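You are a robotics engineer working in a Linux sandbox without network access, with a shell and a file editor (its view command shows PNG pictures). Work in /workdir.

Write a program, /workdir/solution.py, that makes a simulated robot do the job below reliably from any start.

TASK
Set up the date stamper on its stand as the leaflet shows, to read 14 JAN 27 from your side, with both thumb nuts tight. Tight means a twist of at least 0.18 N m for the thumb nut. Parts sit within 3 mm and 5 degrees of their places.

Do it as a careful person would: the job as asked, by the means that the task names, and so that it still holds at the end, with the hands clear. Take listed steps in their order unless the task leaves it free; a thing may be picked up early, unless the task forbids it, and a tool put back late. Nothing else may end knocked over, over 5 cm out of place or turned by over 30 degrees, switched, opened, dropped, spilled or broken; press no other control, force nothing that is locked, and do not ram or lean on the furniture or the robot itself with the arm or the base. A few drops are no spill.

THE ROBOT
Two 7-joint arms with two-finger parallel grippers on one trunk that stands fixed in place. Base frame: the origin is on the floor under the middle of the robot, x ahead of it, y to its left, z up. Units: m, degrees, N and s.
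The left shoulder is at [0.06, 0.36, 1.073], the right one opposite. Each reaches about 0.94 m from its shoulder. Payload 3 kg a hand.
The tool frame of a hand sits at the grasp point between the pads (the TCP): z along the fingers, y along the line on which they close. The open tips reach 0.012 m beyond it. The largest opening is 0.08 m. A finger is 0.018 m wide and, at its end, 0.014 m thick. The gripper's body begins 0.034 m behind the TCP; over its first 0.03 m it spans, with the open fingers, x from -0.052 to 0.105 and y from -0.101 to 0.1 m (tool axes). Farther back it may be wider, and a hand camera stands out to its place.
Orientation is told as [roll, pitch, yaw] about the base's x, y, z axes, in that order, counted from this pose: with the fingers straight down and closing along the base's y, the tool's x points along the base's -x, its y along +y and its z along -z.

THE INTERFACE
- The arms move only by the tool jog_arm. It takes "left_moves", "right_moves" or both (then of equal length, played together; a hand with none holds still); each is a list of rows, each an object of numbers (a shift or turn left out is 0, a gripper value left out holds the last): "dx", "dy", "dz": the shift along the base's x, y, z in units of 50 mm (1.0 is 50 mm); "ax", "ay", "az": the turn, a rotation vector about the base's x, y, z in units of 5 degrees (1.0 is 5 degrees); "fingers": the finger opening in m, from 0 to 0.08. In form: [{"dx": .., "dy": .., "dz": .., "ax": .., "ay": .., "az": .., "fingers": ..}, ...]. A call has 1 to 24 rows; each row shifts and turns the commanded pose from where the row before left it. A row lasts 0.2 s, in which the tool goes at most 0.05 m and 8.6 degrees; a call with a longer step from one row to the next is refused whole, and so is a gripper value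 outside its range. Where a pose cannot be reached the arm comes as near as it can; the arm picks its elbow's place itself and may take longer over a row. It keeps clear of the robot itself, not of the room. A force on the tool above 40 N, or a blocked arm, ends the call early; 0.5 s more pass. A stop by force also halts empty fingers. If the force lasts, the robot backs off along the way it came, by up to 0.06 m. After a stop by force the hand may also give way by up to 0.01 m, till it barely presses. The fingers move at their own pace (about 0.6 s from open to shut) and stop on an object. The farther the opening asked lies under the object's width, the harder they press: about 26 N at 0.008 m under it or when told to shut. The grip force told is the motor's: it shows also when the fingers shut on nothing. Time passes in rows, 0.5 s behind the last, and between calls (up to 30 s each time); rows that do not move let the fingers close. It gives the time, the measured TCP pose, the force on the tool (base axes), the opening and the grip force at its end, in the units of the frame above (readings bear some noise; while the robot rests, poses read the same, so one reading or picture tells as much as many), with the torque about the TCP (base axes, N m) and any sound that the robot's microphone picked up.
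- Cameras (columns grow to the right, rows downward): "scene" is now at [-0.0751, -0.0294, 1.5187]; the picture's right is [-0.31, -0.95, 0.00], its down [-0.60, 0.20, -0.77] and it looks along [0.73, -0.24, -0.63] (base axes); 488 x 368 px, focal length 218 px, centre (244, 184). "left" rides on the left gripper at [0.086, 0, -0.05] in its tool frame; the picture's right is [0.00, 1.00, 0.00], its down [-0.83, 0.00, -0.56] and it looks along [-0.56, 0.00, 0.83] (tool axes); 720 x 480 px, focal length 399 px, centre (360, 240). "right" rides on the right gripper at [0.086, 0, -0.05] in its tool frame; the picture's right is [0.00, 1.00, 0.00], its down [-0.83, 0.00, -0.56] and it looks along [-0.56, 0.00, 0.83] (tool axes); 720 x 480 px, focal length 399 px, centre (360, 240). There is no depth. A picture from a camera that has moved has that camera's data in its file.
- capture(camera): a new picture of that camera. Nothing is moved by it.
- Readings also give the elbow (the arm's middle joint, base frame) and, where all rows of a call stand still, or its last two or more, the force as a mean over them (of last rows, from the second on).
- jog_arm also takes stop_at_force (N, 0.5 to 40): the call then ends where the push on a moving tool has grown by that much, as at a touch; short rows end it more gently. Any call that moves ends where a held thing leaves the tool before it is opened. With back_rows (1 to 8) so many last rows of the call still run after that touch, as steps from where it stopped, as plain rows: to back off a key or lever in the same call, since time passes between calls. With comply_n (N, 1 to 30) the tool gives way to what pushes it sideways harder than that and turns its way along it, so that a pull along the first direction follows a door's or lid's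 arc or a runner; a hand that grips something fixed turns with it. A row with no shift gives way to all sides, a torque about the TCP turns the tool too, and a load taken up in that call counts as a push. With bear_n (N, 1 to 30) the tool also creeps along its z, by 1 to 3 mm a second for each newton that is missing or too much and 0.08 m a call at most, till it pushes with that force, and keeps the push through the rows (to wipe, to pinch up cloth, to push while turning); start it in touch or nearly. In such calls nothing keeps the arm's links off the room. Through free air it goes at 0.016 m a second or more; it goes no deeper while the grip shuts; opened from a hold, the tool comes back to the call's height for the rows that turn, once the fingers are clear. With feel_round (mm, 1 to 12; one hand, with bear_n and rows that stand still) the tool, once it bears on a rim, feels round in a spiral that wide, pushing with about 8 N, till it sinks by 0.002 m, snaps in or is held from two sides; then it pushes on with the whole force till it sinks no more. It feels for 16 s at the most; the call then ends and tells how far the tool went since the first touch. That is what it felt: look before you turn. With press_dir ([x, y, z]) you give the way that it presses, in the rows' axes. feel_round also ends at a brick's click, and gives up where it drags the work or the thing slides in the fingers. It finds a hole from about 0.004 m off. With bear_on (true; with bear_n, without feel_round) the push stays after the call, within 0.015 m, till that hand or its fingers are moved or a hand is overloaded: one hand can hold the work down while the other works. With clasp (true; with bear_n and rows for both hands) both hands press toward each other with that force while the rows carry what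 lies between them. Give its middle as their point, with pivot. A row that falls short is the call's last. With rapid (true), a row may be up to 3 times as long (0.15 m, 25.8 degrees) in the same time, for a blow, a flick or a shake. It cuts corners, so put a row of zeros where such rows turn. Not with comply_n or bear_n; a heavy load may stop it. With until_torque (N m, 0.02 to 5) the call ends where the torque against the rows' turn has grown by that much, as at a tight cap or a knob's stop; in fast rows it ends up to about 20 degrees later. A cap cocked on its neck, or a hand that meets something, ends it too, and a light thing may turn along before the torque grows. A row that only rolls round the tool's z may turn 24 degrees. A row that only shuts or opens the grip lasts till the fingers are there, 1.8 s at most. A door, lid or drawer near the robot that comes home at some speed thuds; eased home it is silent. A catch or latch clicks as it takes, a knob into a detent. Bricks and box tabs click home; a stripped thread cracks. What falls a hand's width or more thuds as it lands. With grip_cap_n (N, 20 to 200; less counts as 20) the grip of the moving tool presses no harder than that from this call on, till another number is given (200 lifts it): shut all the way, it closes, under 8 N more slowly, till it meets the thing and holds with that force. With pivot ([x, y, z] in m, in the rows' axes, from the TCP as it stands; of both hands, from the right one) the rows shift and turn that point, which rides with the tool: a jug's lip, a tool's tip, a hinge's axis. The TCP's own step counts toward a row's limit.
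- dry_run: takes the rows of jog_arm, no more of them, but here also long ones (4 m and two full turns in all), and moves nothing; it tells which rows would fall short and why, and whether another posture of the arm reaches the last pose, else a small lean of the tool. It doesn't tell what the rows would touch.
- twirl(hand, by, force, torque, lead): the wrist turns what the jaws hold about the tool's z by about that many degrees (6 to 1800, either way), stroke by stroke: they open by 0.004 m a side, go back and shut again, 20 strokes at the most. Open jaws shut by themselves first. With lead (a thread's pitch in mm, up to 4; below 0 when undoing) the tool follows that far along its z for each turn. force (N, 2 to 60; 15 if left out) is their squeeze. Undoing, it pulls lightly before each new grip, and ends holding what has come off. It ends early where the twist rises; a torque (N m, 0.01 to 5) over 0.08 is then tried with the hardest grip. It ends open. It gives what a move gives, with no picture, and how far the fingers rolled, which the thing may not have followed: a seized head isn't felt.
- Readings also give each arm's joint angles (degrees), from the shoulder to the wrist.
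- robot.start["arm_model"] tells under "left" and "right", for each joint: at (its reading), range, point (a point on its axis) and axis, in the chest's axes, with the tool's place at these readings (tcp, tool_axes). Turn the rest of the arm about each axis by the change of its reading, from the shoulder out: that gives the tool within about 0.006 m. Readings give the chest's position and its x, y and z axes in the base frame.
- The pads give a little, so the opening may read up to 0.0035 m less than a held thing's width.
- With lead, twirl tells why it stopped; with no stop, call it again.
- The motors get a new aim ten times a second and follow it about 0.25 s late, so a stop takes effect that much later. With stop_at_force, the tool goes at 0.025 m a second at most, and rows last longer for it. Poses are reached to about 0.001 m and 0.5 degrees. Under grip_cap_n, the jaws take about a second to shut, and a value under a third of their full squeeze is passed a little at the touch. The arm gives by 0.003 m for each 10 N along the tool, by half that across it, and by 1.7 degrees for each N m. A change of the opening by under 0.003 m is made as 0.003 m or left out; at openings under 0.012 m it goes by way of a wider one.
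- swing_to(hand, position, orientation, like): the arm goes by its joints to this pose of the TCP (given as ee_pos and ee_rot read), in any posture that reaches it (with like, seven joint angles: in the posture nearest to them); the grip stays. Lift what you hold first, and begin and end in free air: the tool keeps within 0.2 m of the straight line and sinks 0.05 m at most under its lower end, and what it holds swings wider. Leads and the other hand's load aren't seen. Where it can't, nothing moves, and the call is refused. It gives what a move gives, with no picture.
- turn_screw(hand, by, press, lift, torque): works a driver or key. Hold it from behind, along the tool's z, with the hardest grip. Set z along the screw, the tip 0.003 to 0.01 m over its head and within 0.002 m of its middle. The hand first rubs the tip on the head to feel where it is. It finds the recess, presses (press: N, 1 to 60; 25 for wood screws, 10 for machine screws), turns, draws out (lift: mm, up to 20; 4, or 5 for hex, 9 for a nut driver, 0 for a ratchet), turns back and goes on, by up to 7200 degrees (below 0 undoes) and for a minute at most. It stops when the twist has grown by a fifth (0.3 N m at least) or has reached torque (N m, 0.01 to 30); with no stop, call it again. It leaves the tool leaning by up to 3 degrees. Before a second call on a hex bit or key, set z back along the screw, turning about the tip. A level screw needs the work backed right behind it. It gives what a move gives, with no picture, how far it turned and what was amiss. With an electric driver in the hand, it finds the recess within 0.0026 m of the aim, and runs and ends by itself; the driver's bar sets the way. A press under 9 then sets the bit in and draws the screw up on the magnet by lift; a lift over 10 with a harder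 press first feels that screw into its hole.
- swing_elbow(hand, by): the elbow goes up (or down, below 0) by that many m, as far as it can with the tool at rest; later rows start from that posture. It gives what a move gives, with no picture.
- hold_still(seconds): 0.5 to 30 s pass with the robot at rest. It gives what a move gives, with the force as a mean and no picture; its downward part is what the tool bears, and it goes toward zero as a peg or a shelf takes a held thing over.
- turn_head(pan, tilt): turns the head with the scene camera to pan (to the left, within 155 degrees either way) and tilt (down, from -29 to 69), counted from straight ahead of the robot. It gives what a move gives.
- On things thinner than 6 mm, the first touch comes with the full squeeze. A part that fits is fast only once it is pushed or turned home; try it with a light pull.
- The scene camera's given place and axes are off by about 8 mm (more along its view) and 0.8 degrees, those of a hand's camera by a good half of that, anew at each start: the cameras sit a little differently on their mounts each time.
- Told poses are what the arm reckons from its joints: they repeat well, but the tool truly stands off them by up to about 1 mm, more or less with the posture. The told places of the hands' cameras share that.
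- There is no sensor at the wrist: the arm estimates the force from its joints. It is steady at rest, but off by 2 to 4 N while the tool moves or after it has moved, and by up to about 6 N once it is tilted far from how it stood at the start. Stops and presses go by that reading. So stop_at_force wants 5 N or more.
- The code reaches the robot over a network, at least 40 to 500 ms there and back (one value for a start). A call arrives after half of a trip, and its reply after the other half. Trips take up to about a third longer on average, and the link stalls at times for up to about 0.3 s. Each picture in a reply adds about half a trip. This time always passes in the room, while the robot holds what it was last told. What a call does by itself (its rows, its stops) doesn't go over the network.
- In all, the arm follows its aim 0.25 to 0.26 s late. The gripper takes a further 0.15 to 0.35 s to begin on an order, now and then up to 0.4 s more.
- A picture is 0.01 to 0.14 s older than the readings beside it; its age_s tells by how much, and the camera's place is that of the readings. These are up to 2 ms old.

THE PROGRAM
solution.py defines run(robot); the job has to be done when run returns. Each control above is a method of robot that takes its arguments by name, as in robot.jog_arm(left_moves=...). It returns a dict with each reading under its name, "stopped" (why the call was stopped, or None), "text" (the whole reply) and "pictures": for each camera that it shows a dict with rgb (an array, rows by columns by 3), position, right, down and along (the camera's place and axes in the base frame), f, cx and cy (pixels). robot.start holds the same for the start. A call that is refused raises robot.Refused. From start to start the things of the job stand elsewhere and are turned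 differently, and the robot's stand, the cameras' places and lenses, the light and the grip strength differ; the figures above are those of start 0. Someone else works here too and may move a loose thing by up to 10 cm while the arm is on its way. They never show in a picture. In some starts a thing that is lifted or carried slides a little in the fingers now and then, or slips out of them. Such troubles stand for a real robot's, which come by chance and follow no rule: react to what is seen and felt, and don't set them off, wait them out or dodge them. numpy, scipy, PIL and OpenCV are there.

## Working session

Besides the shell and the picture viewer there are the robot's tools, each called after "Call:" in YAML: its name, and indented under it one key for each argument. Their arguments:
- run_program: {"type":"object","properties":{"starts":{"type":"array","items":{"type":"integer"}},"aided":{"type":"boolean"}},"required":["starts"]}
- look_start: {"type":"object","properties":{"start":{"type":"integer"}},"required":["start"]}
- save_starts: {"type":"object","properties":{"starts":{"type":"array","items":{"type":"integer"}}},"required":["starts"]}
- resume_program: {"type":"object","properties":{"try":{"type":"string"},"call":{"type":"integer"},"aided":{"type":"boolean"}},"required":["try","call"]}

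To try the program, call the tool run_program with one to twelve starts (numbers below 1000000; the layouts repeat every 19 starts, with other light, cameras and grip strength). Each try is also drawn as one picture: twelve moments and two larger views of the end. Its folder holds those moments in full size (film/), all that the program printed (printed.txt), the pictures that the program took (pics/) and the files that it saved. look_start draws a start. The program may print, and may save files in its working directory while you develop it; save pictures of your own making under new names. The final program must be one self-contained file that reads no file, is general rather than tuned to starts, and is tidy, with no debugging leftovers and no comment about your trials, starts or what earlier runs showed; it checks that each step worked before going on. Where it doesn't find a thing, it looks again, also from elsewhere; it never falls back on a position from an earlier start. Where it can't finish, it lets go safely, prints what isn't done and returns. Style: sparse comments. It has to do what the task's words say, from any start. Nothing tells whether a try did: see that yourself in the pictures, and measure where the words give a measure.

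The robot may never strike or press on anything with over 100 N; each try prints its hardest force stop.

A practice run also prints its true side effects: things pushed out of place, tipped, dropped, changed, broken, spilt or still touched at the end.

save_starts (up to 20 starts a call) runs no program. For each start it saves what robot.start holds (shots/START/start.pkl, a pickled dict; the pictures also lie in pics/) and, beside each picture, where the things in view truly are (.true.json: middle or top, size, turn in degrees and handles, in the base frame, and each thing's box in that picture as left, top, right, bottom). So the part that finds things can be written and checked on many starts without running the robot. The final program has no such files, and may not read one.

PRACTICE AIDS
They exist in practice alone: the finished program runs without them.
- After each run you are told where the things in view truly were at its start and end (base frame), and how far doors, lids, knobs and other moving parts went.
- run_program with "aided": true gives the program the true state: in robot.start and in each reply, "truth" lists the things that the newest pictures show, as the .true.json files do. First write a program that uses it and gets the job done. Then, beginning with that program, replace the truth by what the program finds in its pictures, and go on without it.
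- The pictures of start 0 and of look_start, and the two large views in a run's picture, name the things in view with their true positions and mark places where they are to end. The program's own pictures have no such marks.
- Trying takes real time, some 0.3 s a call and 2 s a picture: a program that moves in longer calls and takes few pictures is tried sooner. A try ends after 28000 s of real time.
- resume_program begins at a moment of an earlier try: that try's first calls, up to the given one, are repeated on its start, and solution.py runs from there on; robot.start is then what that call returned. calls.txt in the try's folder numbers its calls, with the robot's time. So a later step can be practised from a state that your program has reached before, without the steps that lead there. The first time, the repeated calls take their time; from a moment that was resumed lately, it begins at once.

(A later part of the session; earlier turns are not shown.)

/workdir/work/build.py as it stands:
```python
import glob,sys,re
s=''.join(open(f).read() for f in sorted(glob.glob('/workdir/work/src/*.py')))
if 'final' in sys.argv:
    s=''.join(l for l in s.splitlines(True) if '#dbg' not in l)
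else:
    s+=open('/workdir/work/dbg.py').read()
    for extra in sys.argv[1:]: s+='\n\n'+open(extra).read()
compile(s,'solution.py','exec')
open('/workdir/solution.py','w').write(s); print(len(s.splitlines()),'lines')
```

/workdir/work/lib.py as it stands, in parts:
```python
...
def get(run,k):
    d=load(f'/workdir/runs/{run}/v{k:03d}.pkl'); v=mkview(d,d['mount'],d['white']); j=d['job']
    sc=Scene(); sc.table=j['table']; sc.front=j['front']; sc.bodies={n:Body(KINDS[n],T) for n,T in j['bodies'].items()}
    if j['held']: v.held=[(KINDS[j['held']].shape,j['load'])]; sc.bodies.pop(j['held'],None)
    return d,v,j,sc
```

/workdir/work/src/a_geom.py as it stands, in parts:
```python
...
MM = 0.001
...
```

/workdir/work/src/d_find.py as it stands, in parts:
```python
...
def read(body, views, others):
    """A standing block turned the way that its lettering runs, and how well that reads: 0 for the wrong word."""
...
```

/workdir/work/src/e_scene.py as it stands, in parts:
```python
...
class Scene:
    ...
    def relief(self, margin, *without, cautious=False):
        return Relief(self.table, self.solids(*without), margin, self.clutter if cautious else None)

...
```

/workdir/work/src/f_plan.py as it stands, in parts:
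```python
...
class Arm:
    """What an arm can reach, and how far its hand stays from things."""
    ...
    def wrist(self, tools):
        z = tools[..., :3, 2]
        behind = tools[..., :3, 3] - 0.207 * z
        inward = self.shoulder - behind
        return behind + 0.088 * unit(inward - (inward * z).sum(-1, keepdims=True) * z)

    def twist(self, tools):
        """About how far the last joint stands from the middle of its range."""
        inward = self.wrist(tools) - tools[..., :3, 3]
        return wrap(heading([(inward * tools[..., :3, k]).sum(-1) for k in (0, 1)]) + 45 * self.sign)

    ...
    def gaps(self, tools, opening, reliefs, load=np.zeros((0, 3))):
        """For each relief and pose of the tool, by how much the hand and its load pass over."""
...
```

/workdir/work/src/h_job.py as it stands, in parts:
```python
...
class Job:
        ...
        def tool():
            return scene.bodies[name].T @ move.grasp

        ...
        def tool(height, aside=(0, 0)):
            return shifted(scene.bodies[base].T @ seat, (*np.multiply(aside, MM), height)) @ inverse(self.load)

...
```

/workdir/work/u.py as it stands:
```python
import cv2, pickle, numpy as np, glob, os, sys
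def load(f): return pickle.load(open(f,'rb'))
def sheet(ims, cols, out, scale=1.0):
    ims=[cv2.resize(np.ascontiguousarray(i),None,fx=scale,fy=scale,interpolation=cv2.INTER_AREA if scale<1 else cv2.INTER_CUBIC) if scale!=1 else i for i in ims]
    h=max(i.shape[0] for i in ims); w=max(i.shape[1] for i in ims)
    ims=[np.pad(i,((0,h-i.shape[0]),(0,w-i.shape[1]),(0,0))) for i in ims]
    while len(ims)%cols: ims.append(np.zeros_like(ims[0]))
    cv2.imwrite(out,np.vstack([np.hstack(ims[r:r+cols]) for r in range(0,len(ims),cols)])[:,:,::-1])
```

View /workdir/runs/040_start86/film.png

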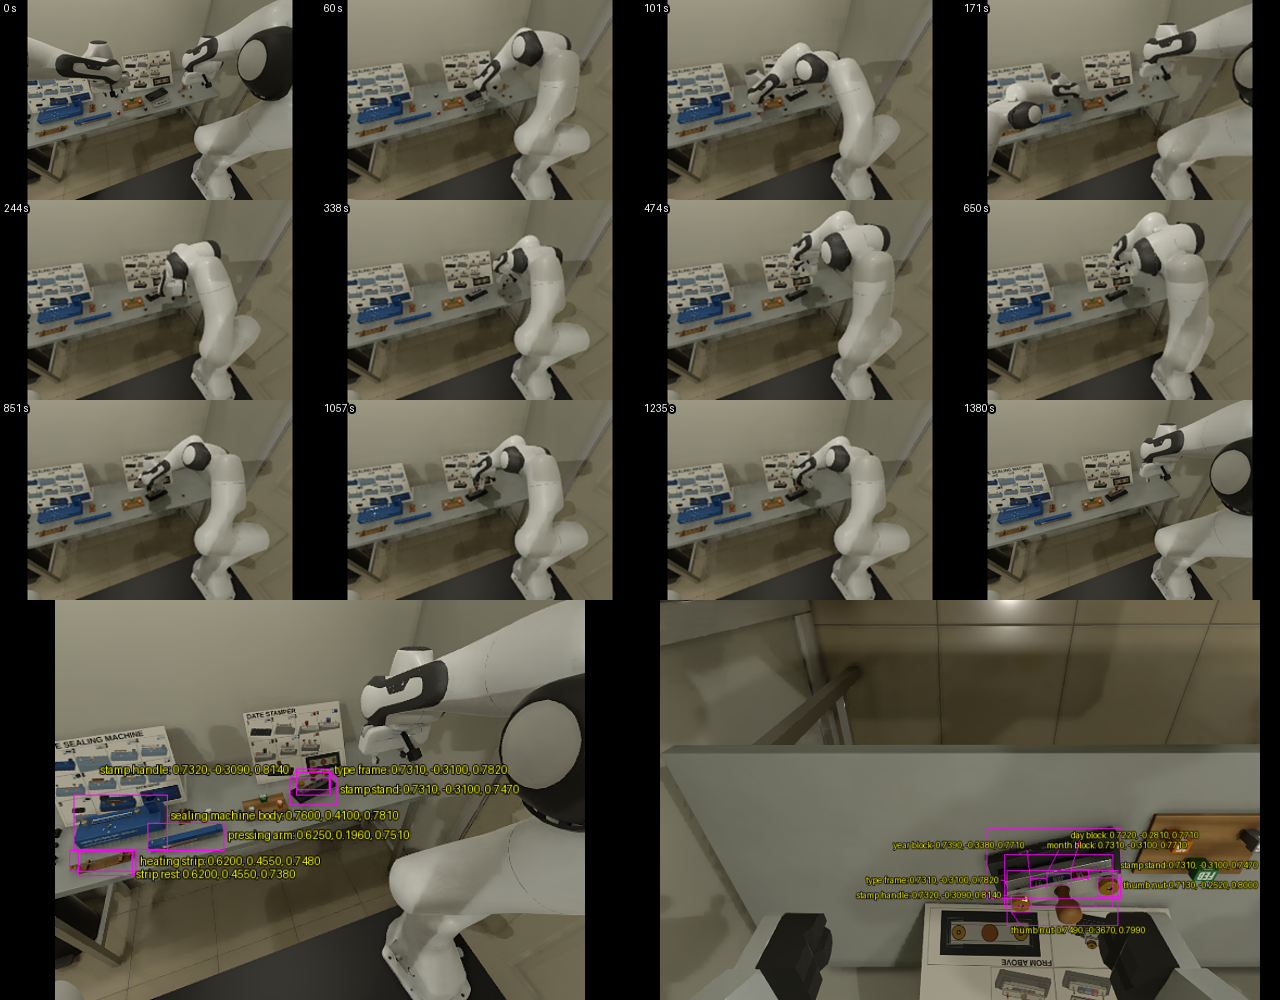

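```bash
cd /workdir/runs; sed -n 140,187p 040_start86/log.txt | grep -v "confirm \(leaflet\|stand\|board\|spare\|frame\|handle\|day\|month\|year\)" | cut -c1-260; sed -n 200,240p 040_start86/log.txt | cut -c1-200; cd ../work; cat show.py; python3 show.py 040_start86 108 109 110 111 112 113; cat src/f_plan.py
```

```text
v92     confirm first nut 0.63 [ 0.01 -0.19 -0.  ] 0.02
v92 table 728.96 front 0.55 leaflet 0.66; stand 0.75; board 0.62; second nut 0.63; spare day 0.71; spare month 0.77; spare year 0.72; frame 0.65; handle 0.67; first nut 0.63; day 1.00; month 1.00; year 1.00;
v92 FIRST NUT 2.99 right lean 0.01 0.06 seat
v93     confirm first nut 0.60 [ 0.43 -0.08  0.  ] 6.90
v94     confirm first nut 0.55 [0.07 0.12 0.  ] 2.51
v94   grip 25.00 28.30 [ 0.5 -0.9 -0.1]
v95   in hand 0.55 [ 0.23 -0.18 -0.13] 0.29
v96     held 0.63 [-0.06  0.01 -0.31] 0.57
v96   STOPPED: stopped in row 4 (right hand): the held thing left the tool; the commanded pose is now the measured one [ 622.  -534.1  786. ] [ 0.3  1.  -0.8]
v96 SURPRISE the arm was stopped (stopped in row 4 (right hand): the held thing left the tool; the commanded pose is now the measured one)
v104     confirm second nut 0.65 [-0.24  0.04 -0.  ] 0.08
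v104 table 728.96 front 0.55 leaflet 0.66; stand 0.72; board 0.53; second nut 0.65; spare day 0.70; spare month 0.74; spare year 0.68; frame 0.64; handle 0.66; day 1.00; month 1.00; first nut 0.64; year 1.00;
v104 FIRST NUT 62.90 right lean 50.00 25.00 [ 0.7  -0.61  0.74]
v105     confirm first nut 0.63 [ 0.21  0.77 -0.  ] 0.00
v106     confirm first nut 0.63 [-0.21 -0.03 -0.  ] 0.01
v106   grip 24.80 27.80 [0.1 0.5 1.8]
v107   in hand 0.63 [-0.14  0.21 -0.21] 0.12
v108     held 0.62 [ 0.    0.04 -0.05] 0.02
v108   short by [ 1.8   0.28 -0.23] 0.28 [-42.3, 52.5, 21.0, 81.3, 6.3, 60.3, -120.9] [-0.3  0.4 -1.3]
v108   down [-0.4   0.08  1.78] [ 0.2 -0.1  0.3]
v109     confirm first nut 0.64 [-0.71 -4.22  0.01] 2.18
v109 FIRST NUT 21.93 right lean 50.00 25.00 [ 0.7  -0.61  0.73]
v110     confirm first nut 0.45 [ 0.91 -0.74  0.  ] 2.66
v111     confirm first nut 0.53 [-0.47 -0.12 -0.  ] 1.57
v111   grip 24.70 27.60 [2.  0.4 0.2]
v112   in hand 0.51 [ 0.54  0.76 -0.12] 0.14
v112   STOPPED: stopped in row 4 (right hand): the force on the tool passed its limit at 40 N (the readings are from after the stop); the commanded pose is now the measured one [ 698.6 -598.6  769.7] [3.1 1.6 3.1]
v112 SURPRISE the arm was stopped (stopped in row 4 (right hand): the force on the tool passed its limit at 40 N (the readings are from after the stop); the commanded pose is now the measured one)
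v112   short by [-0.7  0.1 -2.5] 0.17 [14.8, 41.0, -31.1, 102.8, -48.0, 41.7, -62.0] [ 1.1  0.6 -1.5]
v117   short by [-1.1 -1.   0.4] 0.17 [16.1, 26.0, -17.3, 97.4, 8.9, 58.0, 3.6] [ 1.   1.3 -0.6]
v120     confirm first nut 0.61 [ 0.96  0.06 -0.  ] 1.82
v120 table 728.96 front 0.55 leaflet 0.69; stand 0.74; board 0.60; second nut 0.64; spare day 0.72; spare month 0.78; spare year 0.70; frame 0.68; handle 0.64; first nut 0.61; day 1.00; month 1.00; ye
v120 FIRST NUT 21.95 right lean 50.00 25.00 [ 0.7  -0.61  0.73]
v120   short by [ 1.04  1.46 -0.16] 0.46 [11.5, 52.6, -27.8, 97.0, -47.4, 38.9, -55.9] [2.7 1.4 0.3]
v121     confirm first nut 0.47 [ 0.52 -0.15  0.  ] 0.53
v122     confirm first nut 0.53 [0.32 0.16 0.  ] 1.23
v122   grip 24.50 27.80 [2.9 2.3 1.2]
v123   in hand 0.53 [ 0.05  0.16 -0.17] 0.43
v124     held 0.50 [-0.01 -0.12 -0.03] 0.17
v124   down [ 0.71 -0.01  1.9 ] [ 2.4  1.2 -0.8]
v125     confirm first nut 0.44 [-0.5  -0.83  0.  ] 2.17
v125 FIRST NUT 0.00 right lean 0.00 0.07 seat
v126     confirm first nut 0.61 [-0.3   3.33 -0.  ] 0.85
v127     confirm first nut 0.58 [0.28 0.09 0.  ] 1.16
v127   grip 24.70 28.00 [0.3 1.  0.2]
v128   in hand 0.58 [-0.12  0.06  0.26] 0.28
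v129     held 0.62 [-0.05 -0.16 -0.29] 0.44
v130     held 0.59 [-0.04 -0.19 -0.16] 0.37
v130     confirm frame 0.69 [ 0.56  0.1  -0.  ] 0.17
v131     held 0.60 [-0.02  0.09  0.05] 0.18
v131     confirm frame 0.72 [-0.07  0.19 -0.  ] 0.01
v131   sunk [ 0.13  0.42 -0.55] [-1.6  0.   5.6]
v132     confirm first nut 0.64 [-0.53 -0.7   0.  ] 0.04
v132   short by [ 0.45 -1.51  0.68] 0.36 [-17.2, 41.8, 29.6, 99.7, -27.6, 46.0, -134.0] [1.7 1.7 0.9]
v133     confirm frame 0.72 [-0.07  0.06 -0.  ] 0.09
v135     confirm frame 0.68 [-0.53 -0.23 -0.02] 0.12
v135   gauge 0.64 [ 713.89 -253.81  797.55] over seat 5.56 arc 100
v137     confirm frame 0.71 [ 0.22 -0.03  0.01] 0.18
v137   gauge 0.64 [ 713.95 -253.8   793.34] over seat 1.34 arc 105
v138     confirm frame 0.71 [ 0.3   0.34 -0.  ] 0.13
v140     confirm frame 0.70 [-0.34 -0.52 -0.02] 0.04
v140   gauge 0.64 [ 713.72 -253.85  792.26] over seat 0.30 arc 85
v140 SECOND NUT 1.93 right lean 0.01 0.08 seat
v141     confirm second nut 0.62 [-0.17  0.3   0.  ] 1.29
v142     confirm second nut 0.55 [ 0.45 -0.03  0.  ] 3.03
v142   grip 24.80 27.70 [-0.1  0.3 -0.8]
v143   in hand 0.57 [-0.21 -0.07 -0.24] 0.46
v144     held 0.62 [-0.05  0.04 -0.25] 0.44
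v145     held 0.61 [-0.02  0.01 -0.  ] 0.16
v145     confirm frame 0.74 [0.65 0.52 0.  ] 0.27
v146     held 0.61 [-0.01  0.06  0.01] 0.12
from lib import *
run=sys.argv[1]; ks=list(map(int,sys.argv[2:]))
ims=[]
for k in ks:
    d=load(f'/workdir/runs/{run}/v{k:03d}.pkl'); im=np.ascontiguousarray(d['pic']['rgb'][::-1,::-1]).astype(np.uint8)
    cv2.putText(im,f'v{k}',(5,470),0,1,(255,255,0),2); ims.append(im)
n=len(ims); sheet(ims,1 if n==1 else 2 if n<=4 else 3,'v0.png',1 if n==1 else 0.85 if n<=4 else 0.6)


# ---------------------------------------------------------------- planning grasps

FINGER = Shape(plain=[(-9.5, 9.5, 0, 15, -6, 12), (-10, 10, 3, 21, -14, -6), (-11, 11, 6, 29, -34, -14)]).surface(6 * MM)
PALM = Shape(plain=[(-24, 24, -103, 103, -46, -34), (-33, 33, -103, 103, -80, -46), (-54, -33, -16, 16, -82, -42),
                    (66, 111, -21, 21, -77, -38)]).surface(7 * MM)
PALM = PALM[(PALM[:, 2] > -0.076) & ((abs(PALM[:, 1]) < 0.102) | (PALM[:, 2] > -0.05))]
BALL = unit(np.array([p for p in itertools.product((-1, 0, 1), repeat=3) if p[2] < 0], float))
ANGLES, STEPS = np.arange(0, 360, 5), np.arange(-6, 7)
LEAST_GAP = 5 * MM


class Arm:
    """What an arm can reach, and how far its hand stays from things."""

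    def __init__(self, side):
        self.side, self.sign = side, 1 if side == 'left' else -1
        self.shoulder = np.array([0.06, 0.36 * self.sign, 1.073])
        self.shunned = []

    def wrist(self, tools):
        z = tools[..., :3, 2]
        behind = tools[..., :3, 3] - 0.207 * z
        inward = self.shoulder - behind
        return behind + 0.088 * unit(inward - (inward * z).sum(-1, keepdims=True) * z)

    def twist(self, tools):
        """About how far the last joint stands from the middle of its range."""
        inward = self.wrist(tools) - tools[..., :3, 3]
        return wrap(heading([(inward * tools[..., :3, k]).sum(-1) for k in (0, 1)]) + 45 * self.sign)

    def angles(self, tool):
        """The tool's lean from straight down as a rotation vector, and its yaw within the range of the last joint."""
        lean = unit(np.cross(-UP, tool[:3, 2])) * (180 - tilt_of(tool))
        rough = heading(tool[:3, 3] - self.shoulder) - 45 * self.sign + self.twist(tool)
        yaw = heading(Rotation.from_rotvec(-lean, degrees=True).apply(tool[:3, 1])) - 90
        return np.r_[lean, rough + wrap(yaw - rough)]

    def strain(self, tools):
        """0 where a pose is easily reached, growing toward the arm's limits and endless beyond."""
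        stretch, off = np.linalg.norm(self.wrist(tools) - self.shoulder, axis=-1), abs(self.twist(tools))
        strain = np.maximum(stretch - 0.695, 0) / 0.006 + np.maximum(off - 135, 0) / 8
        strain[(stretch > 0.717) | (off > 157)] = np.inf
        for T, cost in self.shunned:
            strain[(abs(tools[:, :3, :3] - T[:3, :3]).max((1, 2)) < 0.13) & (abs(tools[:, :3, 3] - T[:3, 3]).max(1) < 0.03)] += cost
        return strain

    def gaps(self, tools, opening, reliefs, load=np.zeros((0, 3))):
        """For each relief and pose of the tool, by how much the hand and its load pass over."""
        finger = FINGER + (0, opening / 2, 0)
        points = np.r_[PALM, finger, finger * (1, -1, 1), load].astype(np.float32)
        gaps = []
        for some in np.array_split(tools.astype(np.float32), len(tools) // 300 + 1):
            placed = points @ some[:, :3, :3].transpose(0, 2, 1) + some[:, None, :3, 3]
            placed = np.concatenate([placed, self.wrist(some)[:, None] + 0.07 * BALL], 1, dtype=np.float32)
            cells = Relief.cells(placed)
            gaps.append([(placed[..., 2] - relief.z[cells]).min(-1) for relief in reliefs])
        return np.concatenate(gaps, 1)

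    def path(self, start, end, step=0.045, turn_step=8.0):
        """Poses from start (left out) to end, turning the way that the wrist allows."""
        a, b = [np.r_[T[:3, 3], self.angles(T)] for T in (start, end)]
        count = max(np.linalg.norm((b - a)[:3]) / step, 1.15 * np.linalg.norm((b - a)[3:]) / turn_step, 1)
        poses = []
        for x in np.linspace(a, b, int(np.ceil(count)) + 1)[1:]:
            T = pose(x[:3], yaw=x[6]) @ TOOL_DOWN
            T[:3, :3] = Rotation.from_rotvec(x[3:6], degrees=True).as_matrix() @ T[:3, :3]
            poses.append(T)
        return poses

    def free_arc(self, point, opening, relief):
        """The upright tool at that point, turned so that it can roll far clockwise, and by how many degrees."""
        tools = np.array([pose(point, yaw=-yaw) @ TOOL_DOWN for yaw in ANGLES])
        free = np.isfinite(self.strain(tools)) & (abs(self.twist(tools)) < 145) & (self.gaps(tools, opening, [relief])[0] > 4.5 * MM)
        runs = [np.argmin(np.roll(free, -k)) for k in range(len(free))]
        arc = min(5 * (max(runs) - 1), 180)
        return tools[(np.argmax(runs) + (max(runs) - 1 - arc // 5) // 2) % len(tools)], arc


# A line on which the fingers may close, in a thing's frame (mm, degrees). `final` is the cost of assembling the thing
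# held so from straight above; `aside` is how far the line passes from the pads' middle.
Axis = collections.namedtuple('Axis', 'point width yaw final roll aside', defaults=(0, np.inf, 0, 0))


class Grasps:
    """Poses of the tool in a thing's frame: all round each axis, and set back from it."""

    def __init__(self, setback, axes):
        rows = [(pose(np.multiply(axis.point, MM), roll=axis.roll, yaw=axis.yaw) @ TOOL_DOWN @ pose(yaw=flip) @ pose(pitch=angle)
                 @ pose((axis.aside * MM, 0, -setback * MM)), axis.width * MM, np.inf if angle else axis.final, abs(axis.aside))
                for axis in axes for flip in (0, 180) for angle in ANGLES]
        self.poses, self.widths, self.final, self.risks = map(np.array, zip(*rows))

    def costs(self, arm, places, reliefs, front):
        """The cost of each grasp on the thing at each of the places."""
        tools = np.array(places)[:, None] @ self.poses
        costs = np.full(tools.shape[:2], np.inf)
        usable = (tools[..., 2, 2] < -0.4) & (abs(tools[..., 2, 1]) < 0.55)
        if usable.any():
            costs[usable] = arm.strain(tools[usable]) + np.degrees(np.arccos(np.clip(-tools[usable][:, 2, 2], -1, 1))) / 15
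        # What slips out near the table's edge, or out of fingers that point to it, may fall to the floor.
        costs += np.clip(5 - (tools[..., 0, 3] + 0.12 * tools[..., 0, 2] - front) / 0.03, 0, 10) + self.risks
        for width in np.unique(self.widths):
            chosen = np.isfinite(costs) & (self.widths == width)
            if chosen.any():
                tight, wide = arm.gaps(tools[chosen], width + 2 * LEAST_GAP, reliefs)
                costs[chosen] += np.where(tight > 1.2 * MM, 2 * (wide < 0) + np.clip(1 - tight / 0.005, 0, 1), np.inf)
        return costs

    def turned(self, steps):
        """For each grasp, the one that lies so many steps farther round its axis."""
        return np.roll(np.arange(len(self.poses)).reshape(-1, len(ANGLES)), -steps, 1).ravel()


def block_grasps(length):
    return Grasps(7.4, [Axis((0, 0, 24.6), 20.7, final=0), Axis((0, 0, 24.6), length, 90),
                        Axis((0, 0, 18), 20.7), Axis((0, 0, 15.5), 31, roll=90)])


GRASPS = {
    FRAME: Grasps(8, [Axis((x, 0, z), 40, final=abs(x) / 8 + z - 7) for x in (0, -15, 15, -30, 30) for z in (7, 10, 12.5)]),
    DAY: block_grasps(21.6), MONTH: block_grasps(30.7), YEAR: block_grasps(21.6),
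    HANDLE: Grasps(5, [Axis((0, 0, 40), 31.6, yaw, abs(yaw - 90) / 45) for yaw in range(0, 180, 10)]),
    NUT: Grasps(9.1, [Axis((0, 0, 8.4), 26, yaw, 0) for yaw in range(0, 180, 15)] + [Axis((0, 0, 6.2), 12.4, roll=90)]
                + [Axis((0, 0, 6.6), 26, yaw, aside=aside) for yaw in range(0, 180, 30) for aside in (-6, 6)])}
HOLDS = {FRAME: [(0, 0, 7), *[(x, 0, 34) for x in STUDS]], HANDLE: [(0, 0, 40), (-45, 0, 3), (45, 0, 3)]}
Move = collections.namedtuple('Move', 'cost arm grasp width place tool final')


def resting_places(scene, name, arms, rests, relief):
    shape, places = KINDS[name].shape, []
    middle = scene.bodies[name].middle
    spots = [middle[:2], *scene.free_spots(name, middle, [arm.shoulder for arm in arms], 4)]
    for spot, (rest, period), half in itertools.product(spots, rests, (0, 180)):
        if period == 360 or not half:
            rest = rest @ pose(yaw=half)
            rest = shifted(rest, (*-apply(rest, shape.middle)[:2], 0))
            places += [pose((*spot, scene.table), yaw=yaw) @ rest for yaw in range(0, 360, 30)]
    skins = [apply(T, shape.skin) for T in places]
    return [T for T, skin in zip(places, skins) if relief.gap(skin) > -MM and skin[:, 0].min() > scene.front]


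def leeway_of(kind, T):
    """From how many degrees off a thing that is let go settles into that rest."""
    on_side = 45 < tilt_of(T) < 135
    if kind is NUT:
        return 15 if on_side else 30
    return 30 if on_side and kind.ink is not None else 10


def plan_move(scene, name, goals, main, helper, direct=True):
    """The next move that brings a part to one of its goals, by way of other places on the table where it must."""
    body = scene.bodies[name]
    grasps = GRASPS[body.kind]
    reliefs = scene.relief(2 * MM, name), scene.relief(8 * MM, name, cautious=True)
    costs = functools.partial(grasps.costs, reliefs=reliefs, front=scene.front)
    here = {arm: costs(arm, [body.T])[0] for arm in (main, helper)}
    there = costs(main, goals) + grasps.final
    total = here[main] + there
    if direct and np.isfinite(total).any():
        k, g = np.unravel_index(total.argmin(), total.shape)
        return Move(total.min(), main, grasps.poses[g], grasps.widths[g], goals[k], goals[k] @ grasps.poses[g], True)
    turned = np.array([grasps.turned(steps) for steps in STEPS])
    for rests in body.kind.rests[:1], body.kind.rests:
        moves = []
        for arm in main, helper:
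            places = resting_places(scene, name, {main, arm}, rests, reliefs[1]) if np.isfinite(here[arm]).any() else []
            if not places:
                continue
            taking = costs(main, places)
            limits = [leeway_of(body.kind, T) for T in places]
            settling = np.where(5 * abs(STEPS[:, None]) <= limits, 2 * abs(STEPS[:, None]), np.inf)
            onward = there.min(0)
            for giver in main, main, arm:
                leaving = taking if giver is main else costs(giver, places) + 3
                via = leaving[:, turned].swapaxes(0, 1) + (settling + (taking + onward).min(1) + 10)[..., None]
                onward = np.minimum(onward, via.min((0, 1)))
            away = [np.linalg.norm(apply(T, body.kind.shape.middle)[:2] - body.middle[:2]) > 10 * MM for T in places]
            total = via + here[arm] + 4 * np.array(away)[:, None]
            steps, k, g = np.unravel_index(total.argmin(), total.shape)
            tool = places[k] @ grasps.poses[turned[steps, g]]
            moves.append(Move(total.min(), arm, grasps.poses[g], grasps.widths[g], places[k], tool, False))
        if any(np.isfinite(move.cost) for move in moves):
            return min(moves, key=lambda move: move.cost)
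    return None


def plan_rescue(scene, name, arms):
    """Any grip that gets hold of a part that is hemmed in, even one that turns it as the fingers close."""
    body = scene.bodies[name]
    cloud, axes = apply(body.T, body.kind.shape.cloud) / MM, []
    holds = apply(body.T, np.multiply(HOLDS[body.kind], MM)) if body.kind in HOLDS else body.middle[None]
    for hold, yaw, rise in itertools.product(holds / MM, range(0, 180, 10), (0, 4)):
        x, y, z = ((cloud - hold) @ turn(yaw=yaw)).T
        y = y[(abs(x) < 12) & (abs(y) < 45) & (z > rise - 8)]
        if len(y) and np.ptp(y) < 52:
            point = hold + turn(yaw=yaw) @ (0, (y.min() + y.max()) / 2, rise)
            axes += [Axis(point, 3 * np.ceil(np.ptp(y) / 3), yaw, aside=aside) for aside in (0, -5, 5)]
    grasps = Grasps(5, axes)
    reliefs = scene.relief(2 * MM), scene.relief(8 * MM, name, cautious=True)
    for arm in arms:
        costs = grasps.costs(arm, [np.eye(4)], reliefs, scene.front)[0]
        costs += (grasps.widths + np.linalg.norm(grasps.poses[:, :2, 3] - body.middle[:2], axis=1)) / 0.004
        tool = grasps.poses[costs.argmin()]
        if np.isfinite(costs.min()):
            return Move(costs.min(), arm, inverse(body.T) @ tool, grasps.widths[costs.argmin()], None, tool, False)
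    return None
```

View /workdir/work/v0.png

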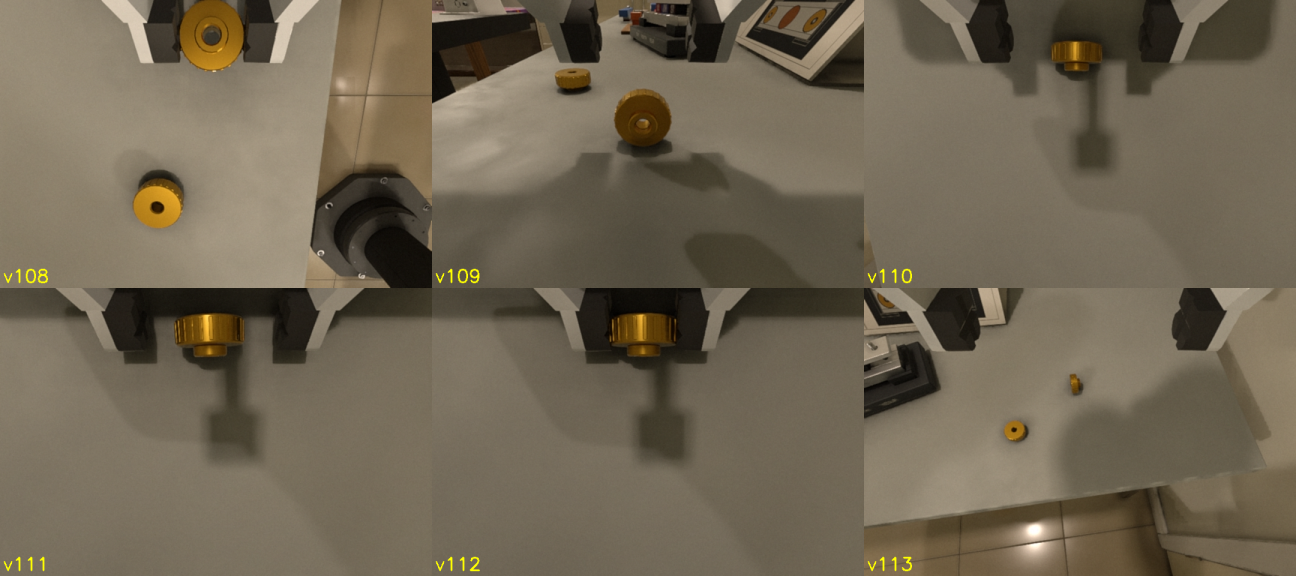

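```bash
cd /workdir/runs/040_start86; ls | grep -v "^v"; grep -n -i "40 N\|limit" calls.txt | head; python3 - <<'E'
import re
L=open('calls.txt').read().splitlines()
print(len(L)); 
caps=[i for i,l in enumerate(L) if 'capture' in l]
for l in L[caps[108]:caps[113]+1]: print(l[:330])
E
```

```text
calls.txt
film
film.png
log.txt
pics
printed.txt
scene.pkl
solution.py
791
331 568.7 s capture
332 570.7 s jog_arm
333 576.2 s jog_arm
334 578.1 s jog_arm
335 579.4 s jog_arm
336 581.2 s jog_arm
337 584.2 s jog_arm
338 586.0 s jog_arm
339 587.9 s jog_arm
340 588.2 s capture
341 591.7 s dry_run
342 592.0 s dry_run
343 595.4 s jog_arm
344 595.7 s capture
345 597.2 s jog_arm
346 600.2 s jog_arm
347 600.5 s capture
348 602.0 s jog_arm
349 604.0 s jog_arm
350 604.5 s capture
351 606.4 s jog_arm
352 608.4 s jog_arm
353 610.8 s jog_arm
354 612.2 s jog_arm
355 616.8 s jog_arm
356 617.1 s capture
```

```bash
cd /workdir; cat > solution.py <<'E'
def run(robot):
    print(robot.start['text'][:900] if 'text' in robot.start else robot.start.keys())
    r = robot.jog_arm(right_moves=[{'dz': 0.15}, {'dz': 0.15}, {'dx': 0.0}, {'dx': 0.0}])
    print(r['text'][:1200])
    r = robot.capture(camera='scene')
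    r = robot.capture(camera='right')
E
cd work; python3 - <<'E'
from lib import *
for k in (111,112):
    d,v,j,sc=get('040_start86',k); print(v.tool[:3,3]/MM, v.tool[:3,:3], d['w'])
    a=Arm('right'); print(a.gaps(v.tool[None],d['w'],[sc.relief(2*MM,'first nut')])/MM, a.wrist(v.tool), a.twist(v.tool))
E
```

```text
[ 698.  -597.8  747. ] [[-0.01 -1.   -0.01]
 [-0.64  0.01 -0.77]
 [ 0.77  0.   -0.64]] 0.0517
[[3.05]] [ 0.61 -0.45  0.89] 36.07982959994567
[ 697.3 -598.1  746.8] [[ 0.01 -1.    0.02]
 [-0.64 -0.02 -0.77]
 [ 0.77  0.   -0.64]] 0.0247
[[2.85]] [ 0.61 -0.45  0.89] 37.049398513102005
```

Call:
resume_program:
  try: "040_start86"
  call: 350

```text
start 86: the program ran to its end; ended at 607 s after 3 calls; force stops 0; side effects: ds nut is still touched; picture: runs/041_start86/film.png
truly, at the start (base frame, m): stamp stand middle [0.731, -0.31, 0.747], turned -73.0 degrees; type frame middle [0.621, -0.318, 0.752], turned -83.0 degrees; month block middle [0.822, 0.018, 0.745], turned -44.0 degrees; day block middle [0.624, 0.025, 0.745], turned 102.0 degrees; year block middle [0.596, -0.174, 0.745], turned -136.0 degrees; stamp handle middle [0.73, -0.57, 0.757], turned -67.0 degrees; thumb nut middle [0.641, -0.52, 0.736], turned -57.0 degrees; thumb nut middle [0.609, -0.574, 0.736], turned 176.0 degrees; year block middle [0.672, -0.04, 0.753], turned -90.0 degrees; day block middle [0.672, -0.15, 0.753], turned -90.0 degrees; month block middle [0.727, -0.095, 0.753], turned -90.0 degrees; pressing arm middle [0.625, 0.196, 0.751], turned -90.0 degrees; type board middle [0.7, -0.095, 0.734], turned -90.0 degrees; timer knob middle [0.74, 0.12, 0.738], turned -55.0 degrees; hinge pin middle [0.749, 0.21, 0.755], turned -90.0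 degrees; pin rest middle [0.749, 0.21, 0.743], turned -90.0 degrees
truly, at the end (base frame, m): stamp stand middle [0.731, -0.31, 0.747], turned -73.0 degrees; type frame middle [0.732, -0.31, 0.782], turned 107.0 degrees; month block middle [0.732, -0.31, 0.771], turned -74.0 degrees; day block middle [0.723, -0.282, 0.771], turned -73.0 degrees; year block middle [0.741, -0.339, 0.771], turned -74.0 degrees; stamp handle middle [0.732, -0.31, 0.814], turned -73.0 degrees; thumb nut middle [0.697, -0.605, 0.743], turned 2.0 degrees; heating strip middle [0.62, 0.455, 0.748], turned -90.0 degrees; strip rest middle [0.62, 0.455, 0.738], turned -90.0 degrees; leaflet middle [0.933, -0.305, 0.863], turned -92.0 degrees; pressing arm middle [0.625, 0.196, 0.751], turned -90.0 degrees; sealing machine body middle [0.76, 0.41, 0.781], turned -90.0 degrees; day block middle [0.672, -0.15, 0.753], turned -90.0 degrees
taken
clock: 606.5
left_ee_pos: [0.4497, 0.4503, 1.0601]
left_ee_rot: [-0.2, -0.2, -0.1]
left_force: [0.8, 0.8, -1.5]
left_mean force: [-0.28, -0.6, -1.14]
left_wrist_torque: [0.0, 0.0, 0.02]
left_grip_width: 0.0253
left_finger_force: 0.0
left_joint angles: [-4.6, -25.5, -8.1, 146.2, -3.8, 59.0, -10.1]
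left_elbow: [-0.0031, 0.3671, 1.3932]
right_ee_pos: [0.6994, -0.5979, 0.7697]
right_ee_rot: [-0.6, 50.2, 90.6]
right_force: [2.5, 1.4, 1.1]
right_mean force: [1.98, 1.17, 4.99]
right_wrist_torque: [-0.11, -0.03, -0.15]
right_grip_width: 0.0
right_finger_force: 14.3
right_joint angles: [13.0, 54.8, -29.9, 96.9, -47.4, 36.3, -55.2]
right_elbow: [0.3612, -0.333, 1.1971]
right joints allow a turn about the tool's z of: [230.0, -160.0]
chest position: [-0.0001, 0.0, 1.0728]
chest axes: [[1.0, 0.0, 0.0001], [0.0, 1.0, 0.0], [-0.0001, 0.0, 1.0]]
head pan, tilt: [-19.7, 44.1]
stopped in row 4 (right hand): the held thing left the tool; the commanded pose is now the measured one
```

```bash
cd /workdir; python3 work/build.py; grep -l "twirl\|grip_cap" runs/*/solution.py | head -20; grep -h "twirl\|grip_cap" runs/*/solution.py | sort | uniq -c | sort -rn | head; cat work/src/e_scene.py
```

```text
1767 lines
runs/006_start19/solution.py
runs/009_start0/solution.py
runs/010_start0/solution.py
runs/011_start0/solution.py
runs/012_start0/solution.py
runs/013_start0/solution.py
runs/031_start57/solution.py
runs/032_start57/solution.py
      3                 r = hand.note(self.robot.twirl(hand='right', by=1800, force=15, torque=0.3, lead=1.0))
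      2         r = robot.twirl(hand='right', by=30, force=60, torque=tq, lead=1.0); hand.note(r)
      1         r=robot.twirl(hand='right',by=720,force=15,lead=1.0)
      1         r=robot.twirl(hand='right',by=360,force=15,lead=1.0)
      1         print(tq, r['text']); show('twirl')
      1         log(tq, r['text'][r['text'].index('fingers rolled'):].replace('\n', ' | ')); show('twirl')
      1         a.take(robot.jog_arm(right_moves=[dict(fingers=0.0)], grip_cap_n=40))


# ---------------------------------------------------------------- the scene

KINDS = {'leaflet': LEAFLET, 'stand': STAND, 'board': BOARD, 'frame': FRAME, 'handle': HANDLE, 'day': DAY, 'month': MONTH,
         'first nut': NUT, 'second nut': NUT, 'spare day': SPARES[0], 'spare month': SPARES[1], 'year': YEAR,
         'spare year': SPARES[2]}
BLOCKS, NUTS = ('day', 'month', 'year'), ('first nut', 'second nut')

# In the leaflet's order: each part's base, its places on that, and its height over them where it first meets the base (mm).
Seat = collections.namedtuple('Seat', 'base places entry')
SEATS = {'frame': Seat('stand', [(0, 0, 29.7)], 6),
         **{name: Seat('frame', [(x, 0, -3.9)], 18) for name, x in zip(BLOCKS, (-29.5, 0, 29.5))},
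         'handle': Seat('frame', [(0, 0, 27.2)], 17),
         **{name: Seat('frame', [(x, 0, 33.3) for x in STUDS], 11) for name in NUTS}}
THREAD_START = 6.3 * MM
WORKPLACE = np.array([(0.5, -0.84), (1.02, 0.17)])


class Relief:
    """The height of the table and the things on it, cell by cell."""
    LOW, SIZE = np.array([0.2, -1.1]), (520, 780)
    POINTS = LOW + np.moveaxis(np.indices(SIZE), 0, -1) * CELL

    def __init__(self, table, solids, margin=0.0, clutter=None):
        self.z = np.full(self.SIZE, table, np.float32)
        if clutter is not None:
            self.z[clutter] += 45 * MM
        # To the left lies another workplace, which is kept clear of.
        self.z += (self.POINTS[..., 1] > 0.14) * np.clip(1.8 * (self.POINTS[..., 0] - 0.79), 0.02, 0.27)
        for shape, T in solids:
            points = apply(T, shape.cloud)
            np.maximum.at(self.z, self.cells(points), points[:, 2].astype(np.float32))
        self.z = grown(self.z, margin)

    @classmethod
    def cells(cls, points):
        return tuple(np.clip(((points[..., k] - cls.LOW[k]) / CELL + 0.5).astype(np.int32), 0, cls.SIZE[k] - 1) for k in (0, 1))

    def gap(self, points):
        return (points[..., 2] - self.z[self.cells(points)]).min(-1)


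def grown(image, margin):
    size = 2 * int(round(margin / CELL)) + 1
    return cv2.dilate(image.astype(np.float32), cv2.getStructuringElement(cv2.MORPH_ELLIPSE, (size, size)))


class Scene:
    def __init__(self):
        self.table, self.front = 0.73, 0.0
        self.bodies = {}
        self.doubted = []
        self.clutter = np.zeros(Relief.SIZE, bool)

    def solids(self, *without):
        return [body.solid for name, body in self.bodies.items() if name not in without]

    def relief(self, margin, *without, cautious=False):
        return Relief(self.table, self.solids(*without), margin, self.clutter if cautious else None)

    def goals(self, name, turns=None):
        """The poses in which a part counts as seated, with the date reading from the robot's side."""
        base = self.bodies[SEATS[name].base].T
        base = base @ pose(yaw=180) if base[1, 0] > 0 else base
        turns = turns or {FRAME: (0, 180), HANDLE: (0, 180), NUT: range(0, 360, 15)}.get(KINDS[name], (0,))
        goals = [base @ pose(np.multiply(place, MM), yaw=yaw) for place in SEATS[name].places for yaw in turns]
        return [T for T in goals if name not in NUTS or self.nut_on(T) in (name, None)]

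    def nut_on(self, seat):
        offsets = {name: self.bodies[name].middle - seat[:3, 3] for name in NUTS if name in self.bodies}
        near = [name for name, off in offsets.items() if np.linalg.norm(off[:2]) < 6 * MM]
        return min(near, key=lambda name: abs(offsets[name][2] - 9 * MM), default=None)

    def sits(self, name):
        base = SEATS[name].base
        if name not in self.bodies or base not in self.bodies or base in SEATS and not self.sits(base):
            return False
        T = self.bodies[name].T
        for goal in self.goals(name):
            off = (T - goal)[:3, 3]
            if name in NUTS:
                off[2] -= np.clip(off[2], 0, THREAD_START)
            if np.linalg.norm(off) < 2.8 * MM and angle_between(T, goal) < (11 if name in NUTS else 4):
                return True
        return False

    def lies_on_frame(self, name):
        x, y, z = apply(inverse(self.bodies['frame'].T), self.bodies[name].middle) / MM
        return abs(x) < 75 and abs(y) < 20 and 7 < z < 70

    def judged(self, name, T, views, slack=3.0, floor=None, known=False):
        """The thing fitted to the views from about T on: level as it is, or askew where that is clearly better.

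        A known thing is judged by its edges alone, since glare may hide its colour and lettering."""
        kind, others = KINDS[name], self.solids(name)
        body = fitted(Body(kind, T), views, others, LONG if known and kind.long else FLAT, slack, pose(yaw=heading(T[:, 0])))
        colour = 1.0 if known else colouring(body, views, others)
        if body.score * max(colour, 0.5 * (kind.ink is not None)) < 0.6 * LIKELY:
            return Body(kind, T, 0.0)
        if floor is not None:
            askew = fitted(body, views, others, ASKEW, slack=2)
            if askew.score > body.score + 0.1 and floor.gap(apply(askew.T, kind.shape.skin)) < 2 * MM:
                body = max(body, askew, key=lambda fit: credit(fit, views, others))
        body, lettering = read(body, views, others)
        body.score *= lettering > 0 if known else max(colour * lettering, 4 * (lettering - 1.05))
        return body

    def confirm(self, name, views, slack=3.0, askew=False, known=True):
        """Corrects the pose of a thing, and of what sits on it, if it shows about where it is believed to be."""
        old = self.bodies[name]
        floor = self.relief(0, name) if askew else None
        starts = [old.T @ pose((x * MM, 0, 0)) for x in ((0, -6, 6) if old.kind.long and not known else (0,))]
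        body = max((self.judged(name, T, views, slack, floor, known) for T in starts), key=lambda body: body.score)
        log('    confirm', name, body.score, (body.T - old.T)[:3, 3] / MM, angle_between(body.T, old.T))  #dbg
        if body.score < (LIKELY if known else SURE):
            return False
        if name in ('stand', 'frame') and angle_between(body.T, old.T) < 20:
            for part in [part for part in SEATS if self.sits(part)]:
                self.bodies[part] = Body(KINDS[part], body.T @ inverse(old.T) @ self.bodies[part].T)
        self.bodies[name] = body
        return True

    def search(self, name, sweep, hints=(), plainly=False):
        """Looks for a thing at the hinted poses, then all over: plainly standing on the table, or however it can lie."""
        kind, floor, found = KINDS[name], self.relief(0, name), []
        ground = floor.z[Relief.cells(sweep.points)]
        bases = (BOARD, STAND, FRAME, HANDLE) if name in SEATS else (BOARD,) if kind in SPARES else ()
        levels = [self.table] + [body.T[2, 3] + body.kind.shape.boxes[0, 2, 1] for other, body in self.bodies.items()
                                 if body.kind in bases and other != name]

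        def merit(body):
            return body.score * 0.8 ** sum(np.linalg.norm(body.middle - p) < 6 * MM for p in self.doubted)

        def weigh(poses):
            bodies = [self.judged(name, T, sweep.views, 8 if kind is LEAFLET else 3, None if plainly else floor) for T in poses]
            found.extend(body for body in bodies if body.score)
            likely = [body for body in bodies if body.score >= LIKELY and not self.overlaps(body, name)]
            return max([best, *likely], key=lambda body: merit(body) + 0.01 * (body is best))

        def certain():
            return merit(best) > (SURE + 0.1 if tilt_of(best.T) > 5 and name in SEATS else SURE)

        best = Body(kind, np.eye(4), 0.0)
        best = weigh(hints)
        for (rest, period), z in list(itertools.product(kind.rests, levels))[:1 if plainly else None]:
            allowed = grown(abs(ground - z) < 2 * MM, 4 * MM) * (sweep.points[..., 0] > self.front)
            yaws = np.arange(-120, -60, 1.5) if kind is LEAFLET else np.arange(0, period, min(12, 0.17 / kind.shape.radius))
            if allowed.any() and not certain():
                best = weigh(T for _, T in sweep.guesses(kind, rest, yaws, z, allowed, 8))
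        suspects = list(found) if name in SEATS and not plainly and not certain() else []
        for _ in range(3):
            if suspects:
                suspect = max(suspects, key=merit)
                best = weigh(self.leaning_poses(name, suspect, sweep.views, floor))
                suspects = [b for b in suspects if np.linalg.norm(b.middle - suspect.middle) > 25 * MM and merit(best) < SURE]
        self.bodies.pop(name, None)
        if best.score:
            self.bodies[name] = Body(kind, best.T, merit(best))

    def leaning_poses(self, name, suspect, views, floor):
        """Poses near a rough find in which the thing would lean on something."""
        kind, middle, views = suspect.kind, suspect.middle[:2], views_of(suspect, views, 5)
        sweep = Sweep(views, middle - 0.03, middle + 0.03)
        yaws = heading(suspect.T[:, 0]) + np.r_[-12:13:2, 168:193:2] if kind.long else range(0, 360, 15)
        top = min(floor.z[Relief.cells(sweep.points)].max(), self.table + 0.06)
        guesses = [guess for z in np.arange(self.table, top + 2 * MM, 7 * MM) for rest in kind.leanings()
                   for guess in sweep.guesses(kind, rest, yaws, z, 1, 1)]
        poses = [fitted(Body(kind, T), views, self.solids(name), ASKEW).T for _, T in sorted(guesses, key=lambda g: -g[0])[:30]]
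        return [T for T in poses if floor.gap(apply(T, kind.shape.skin)) < 2.5 * MM]

    def overlaps(self, body, name):
        points = apply(body.T, np.r_[body.kind.shape.skin, body.kind.paint])
        others = self.solids(name)
        depths = np.max([self.table - points[:, 2], *[-shape.distance(apply(inverse(T), points)) for shape, T in others]], 0)
        return (depths.max() > 3 * MM or np.mean(depths > 1.2 * MM) > 0.2
                or any(np.linalg.norm(apply(T, shape.middle) - body.middle) < 8 * MM for shape, T in others))

    def take_stock(self, views, held=None):
        """Keeps the things that still show where they were, and searches for the others."""
        sweep, known = Sweep(views, *WORKPLACE), dict(self.bodies)
        covered = [name for name in BLOCKS if self.sits(name)]
        for name in known:
            doubted = any(np.linalg.norm(known[name].middle - p) < 6 * MM for p in self.doubted)
            if name == held or doubted or not self.confirm(name, views, known=False):
                del self.bodies[name]
        for name in KINDS:
            if name in covered and self.sits('handle'):
                self.bodies[name] = Body(KINDS[name], self.goals(name)[0])
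            if name in self.bodies or name == held:
                continue
            hints = [known[name].T] if name in known else []
            if name in SEATS and SEATS[name].base in self.bodies and known:
                heights = np.linspace(0, THREAD_START, 4) if name in NUTS else [0]
                hints += [shifted(T, z * UP) for T in self.goals(name, (0,)) for z in heights]
            self.search(name, sweep, hints)
        self.find_clutter(sweep)

    def find_front(self, sweep):
        across = sweep.level('edges', self.table)[0, BORDER:-BORDER, BORDER:-BORDER].mean(1)
        self.front = sweep.low[0] + CELL * across[:int(0.17 / CELL)].argmin()

    def find_clutter(self, sweep):
        """Marks what has not the table's colour and is none of the known things."""
        plain = sweep.level('grey', self.table)[0, BORDER:-BORDER, BORDER:-BORDER] > 0.2
        self.clutter[Relief.cells(sweep.points)] = ndimage.binary_opening(~plain, iterations=3)
        self.clutter &= (self.relief(14 * MM).z < self.table + MM) & (Relief.POINTS[..., 0] > self.front + 0.01)

    def free_spots(self, name, near, shoulders, count=5):
        """Roomy places on the table, well within reach, to put a thing down."""
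        points = Relief.POINTS
        free = (self.relief(0, name, cautious=True).z < self.table + MM) & (points[..., 0] > self.front + 0.01)
        free &= points[..., 1] > WORKPLACE[0, 1] + 0.08
        room = ndimage.distance_transform_edt(free) * CELL
        merit = np.minimum(room, KINDS[name].shape.radius + 0.03)
        merit += 0.15 * np.minimum(points[..., 0] - self.front, 0.15) - 0.02 * np.linalg.norm(points - near[:2], axis=2)
        merit[room < 0.025] = -1
        for shoulder in shoulders:
            merit[np.linalg.norm(points - shoulder[:2], axis=2) > (0.74 if shoulder[1] < 0 else 0.84)] = -1
        spots = []
        while len(spots) < count and merit.max() > -1:
            spots.append(points[np.unravel_index(merit.argmax(), merit.shape)])
            merit[np.linalg.norm(points - spots[-1], axis=2) < 0.06] = -1
        return spots


def calibrate(scene, views, pads, x):
    """Fits the camera's seat, the table's height and the things' places to all views at once."""
    names = [name for name in scene.bodies if name != 'leaflet']
    sets = [(k, view.edges(*scene.bodies[name].solid, scene.solids(name)))
            for k, name in enumerate(names) for view in views_of(scene.bodies[name], views, 5)]
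    sets = [(k, edges) for k, edges in sets if len(edges.points) > 8]

    def places(x):
        return [nudged(scene.bodies[name].T, (dx, dy, x[6], 0, 0, yaw)) for name, (dx, dy, yaw) in zip(names, x[7:].reshape(-1, 3))]

    def transforms(x):
        camera, bodies = inverse(nudged(CAMERA_MOUNT, x)), places(x)
        return [camera] + [camera @ inverse(edges.view.tool) @ bodies[k] for k, edges in sets]

    x = align([pads] + [edges for _, edges in sets], transforms, np.r_[x, np.zeros(1 + 3 * len(names))],
              MOUNT_SPREADS + [5] + [3] * 3 * len(names), (3, 2, 1.5, 1, 1))
    for name, T in zip(names, places(x)):
        scene.bodies[name].T = T
    scene.table += x[6] * MM
    return nudged(CAMERA_MOUNT, x)


def table_colour(views, table):
    grid = np.stack(np.meshgrid(np.arange(0.6, 0.8, 0.01), np.arange(-0.75, 0.1, 0.01), [table]), -1).reshape(-1, 3)
    colours = np.vstack([v.sample(v.project(grid[v.visible(grid, v.own_bodies())])) for v in views])
    light = colours.mean(1, keepdims=True) + 1
    return np.median(colours / light, 0) * np.median(light)
```

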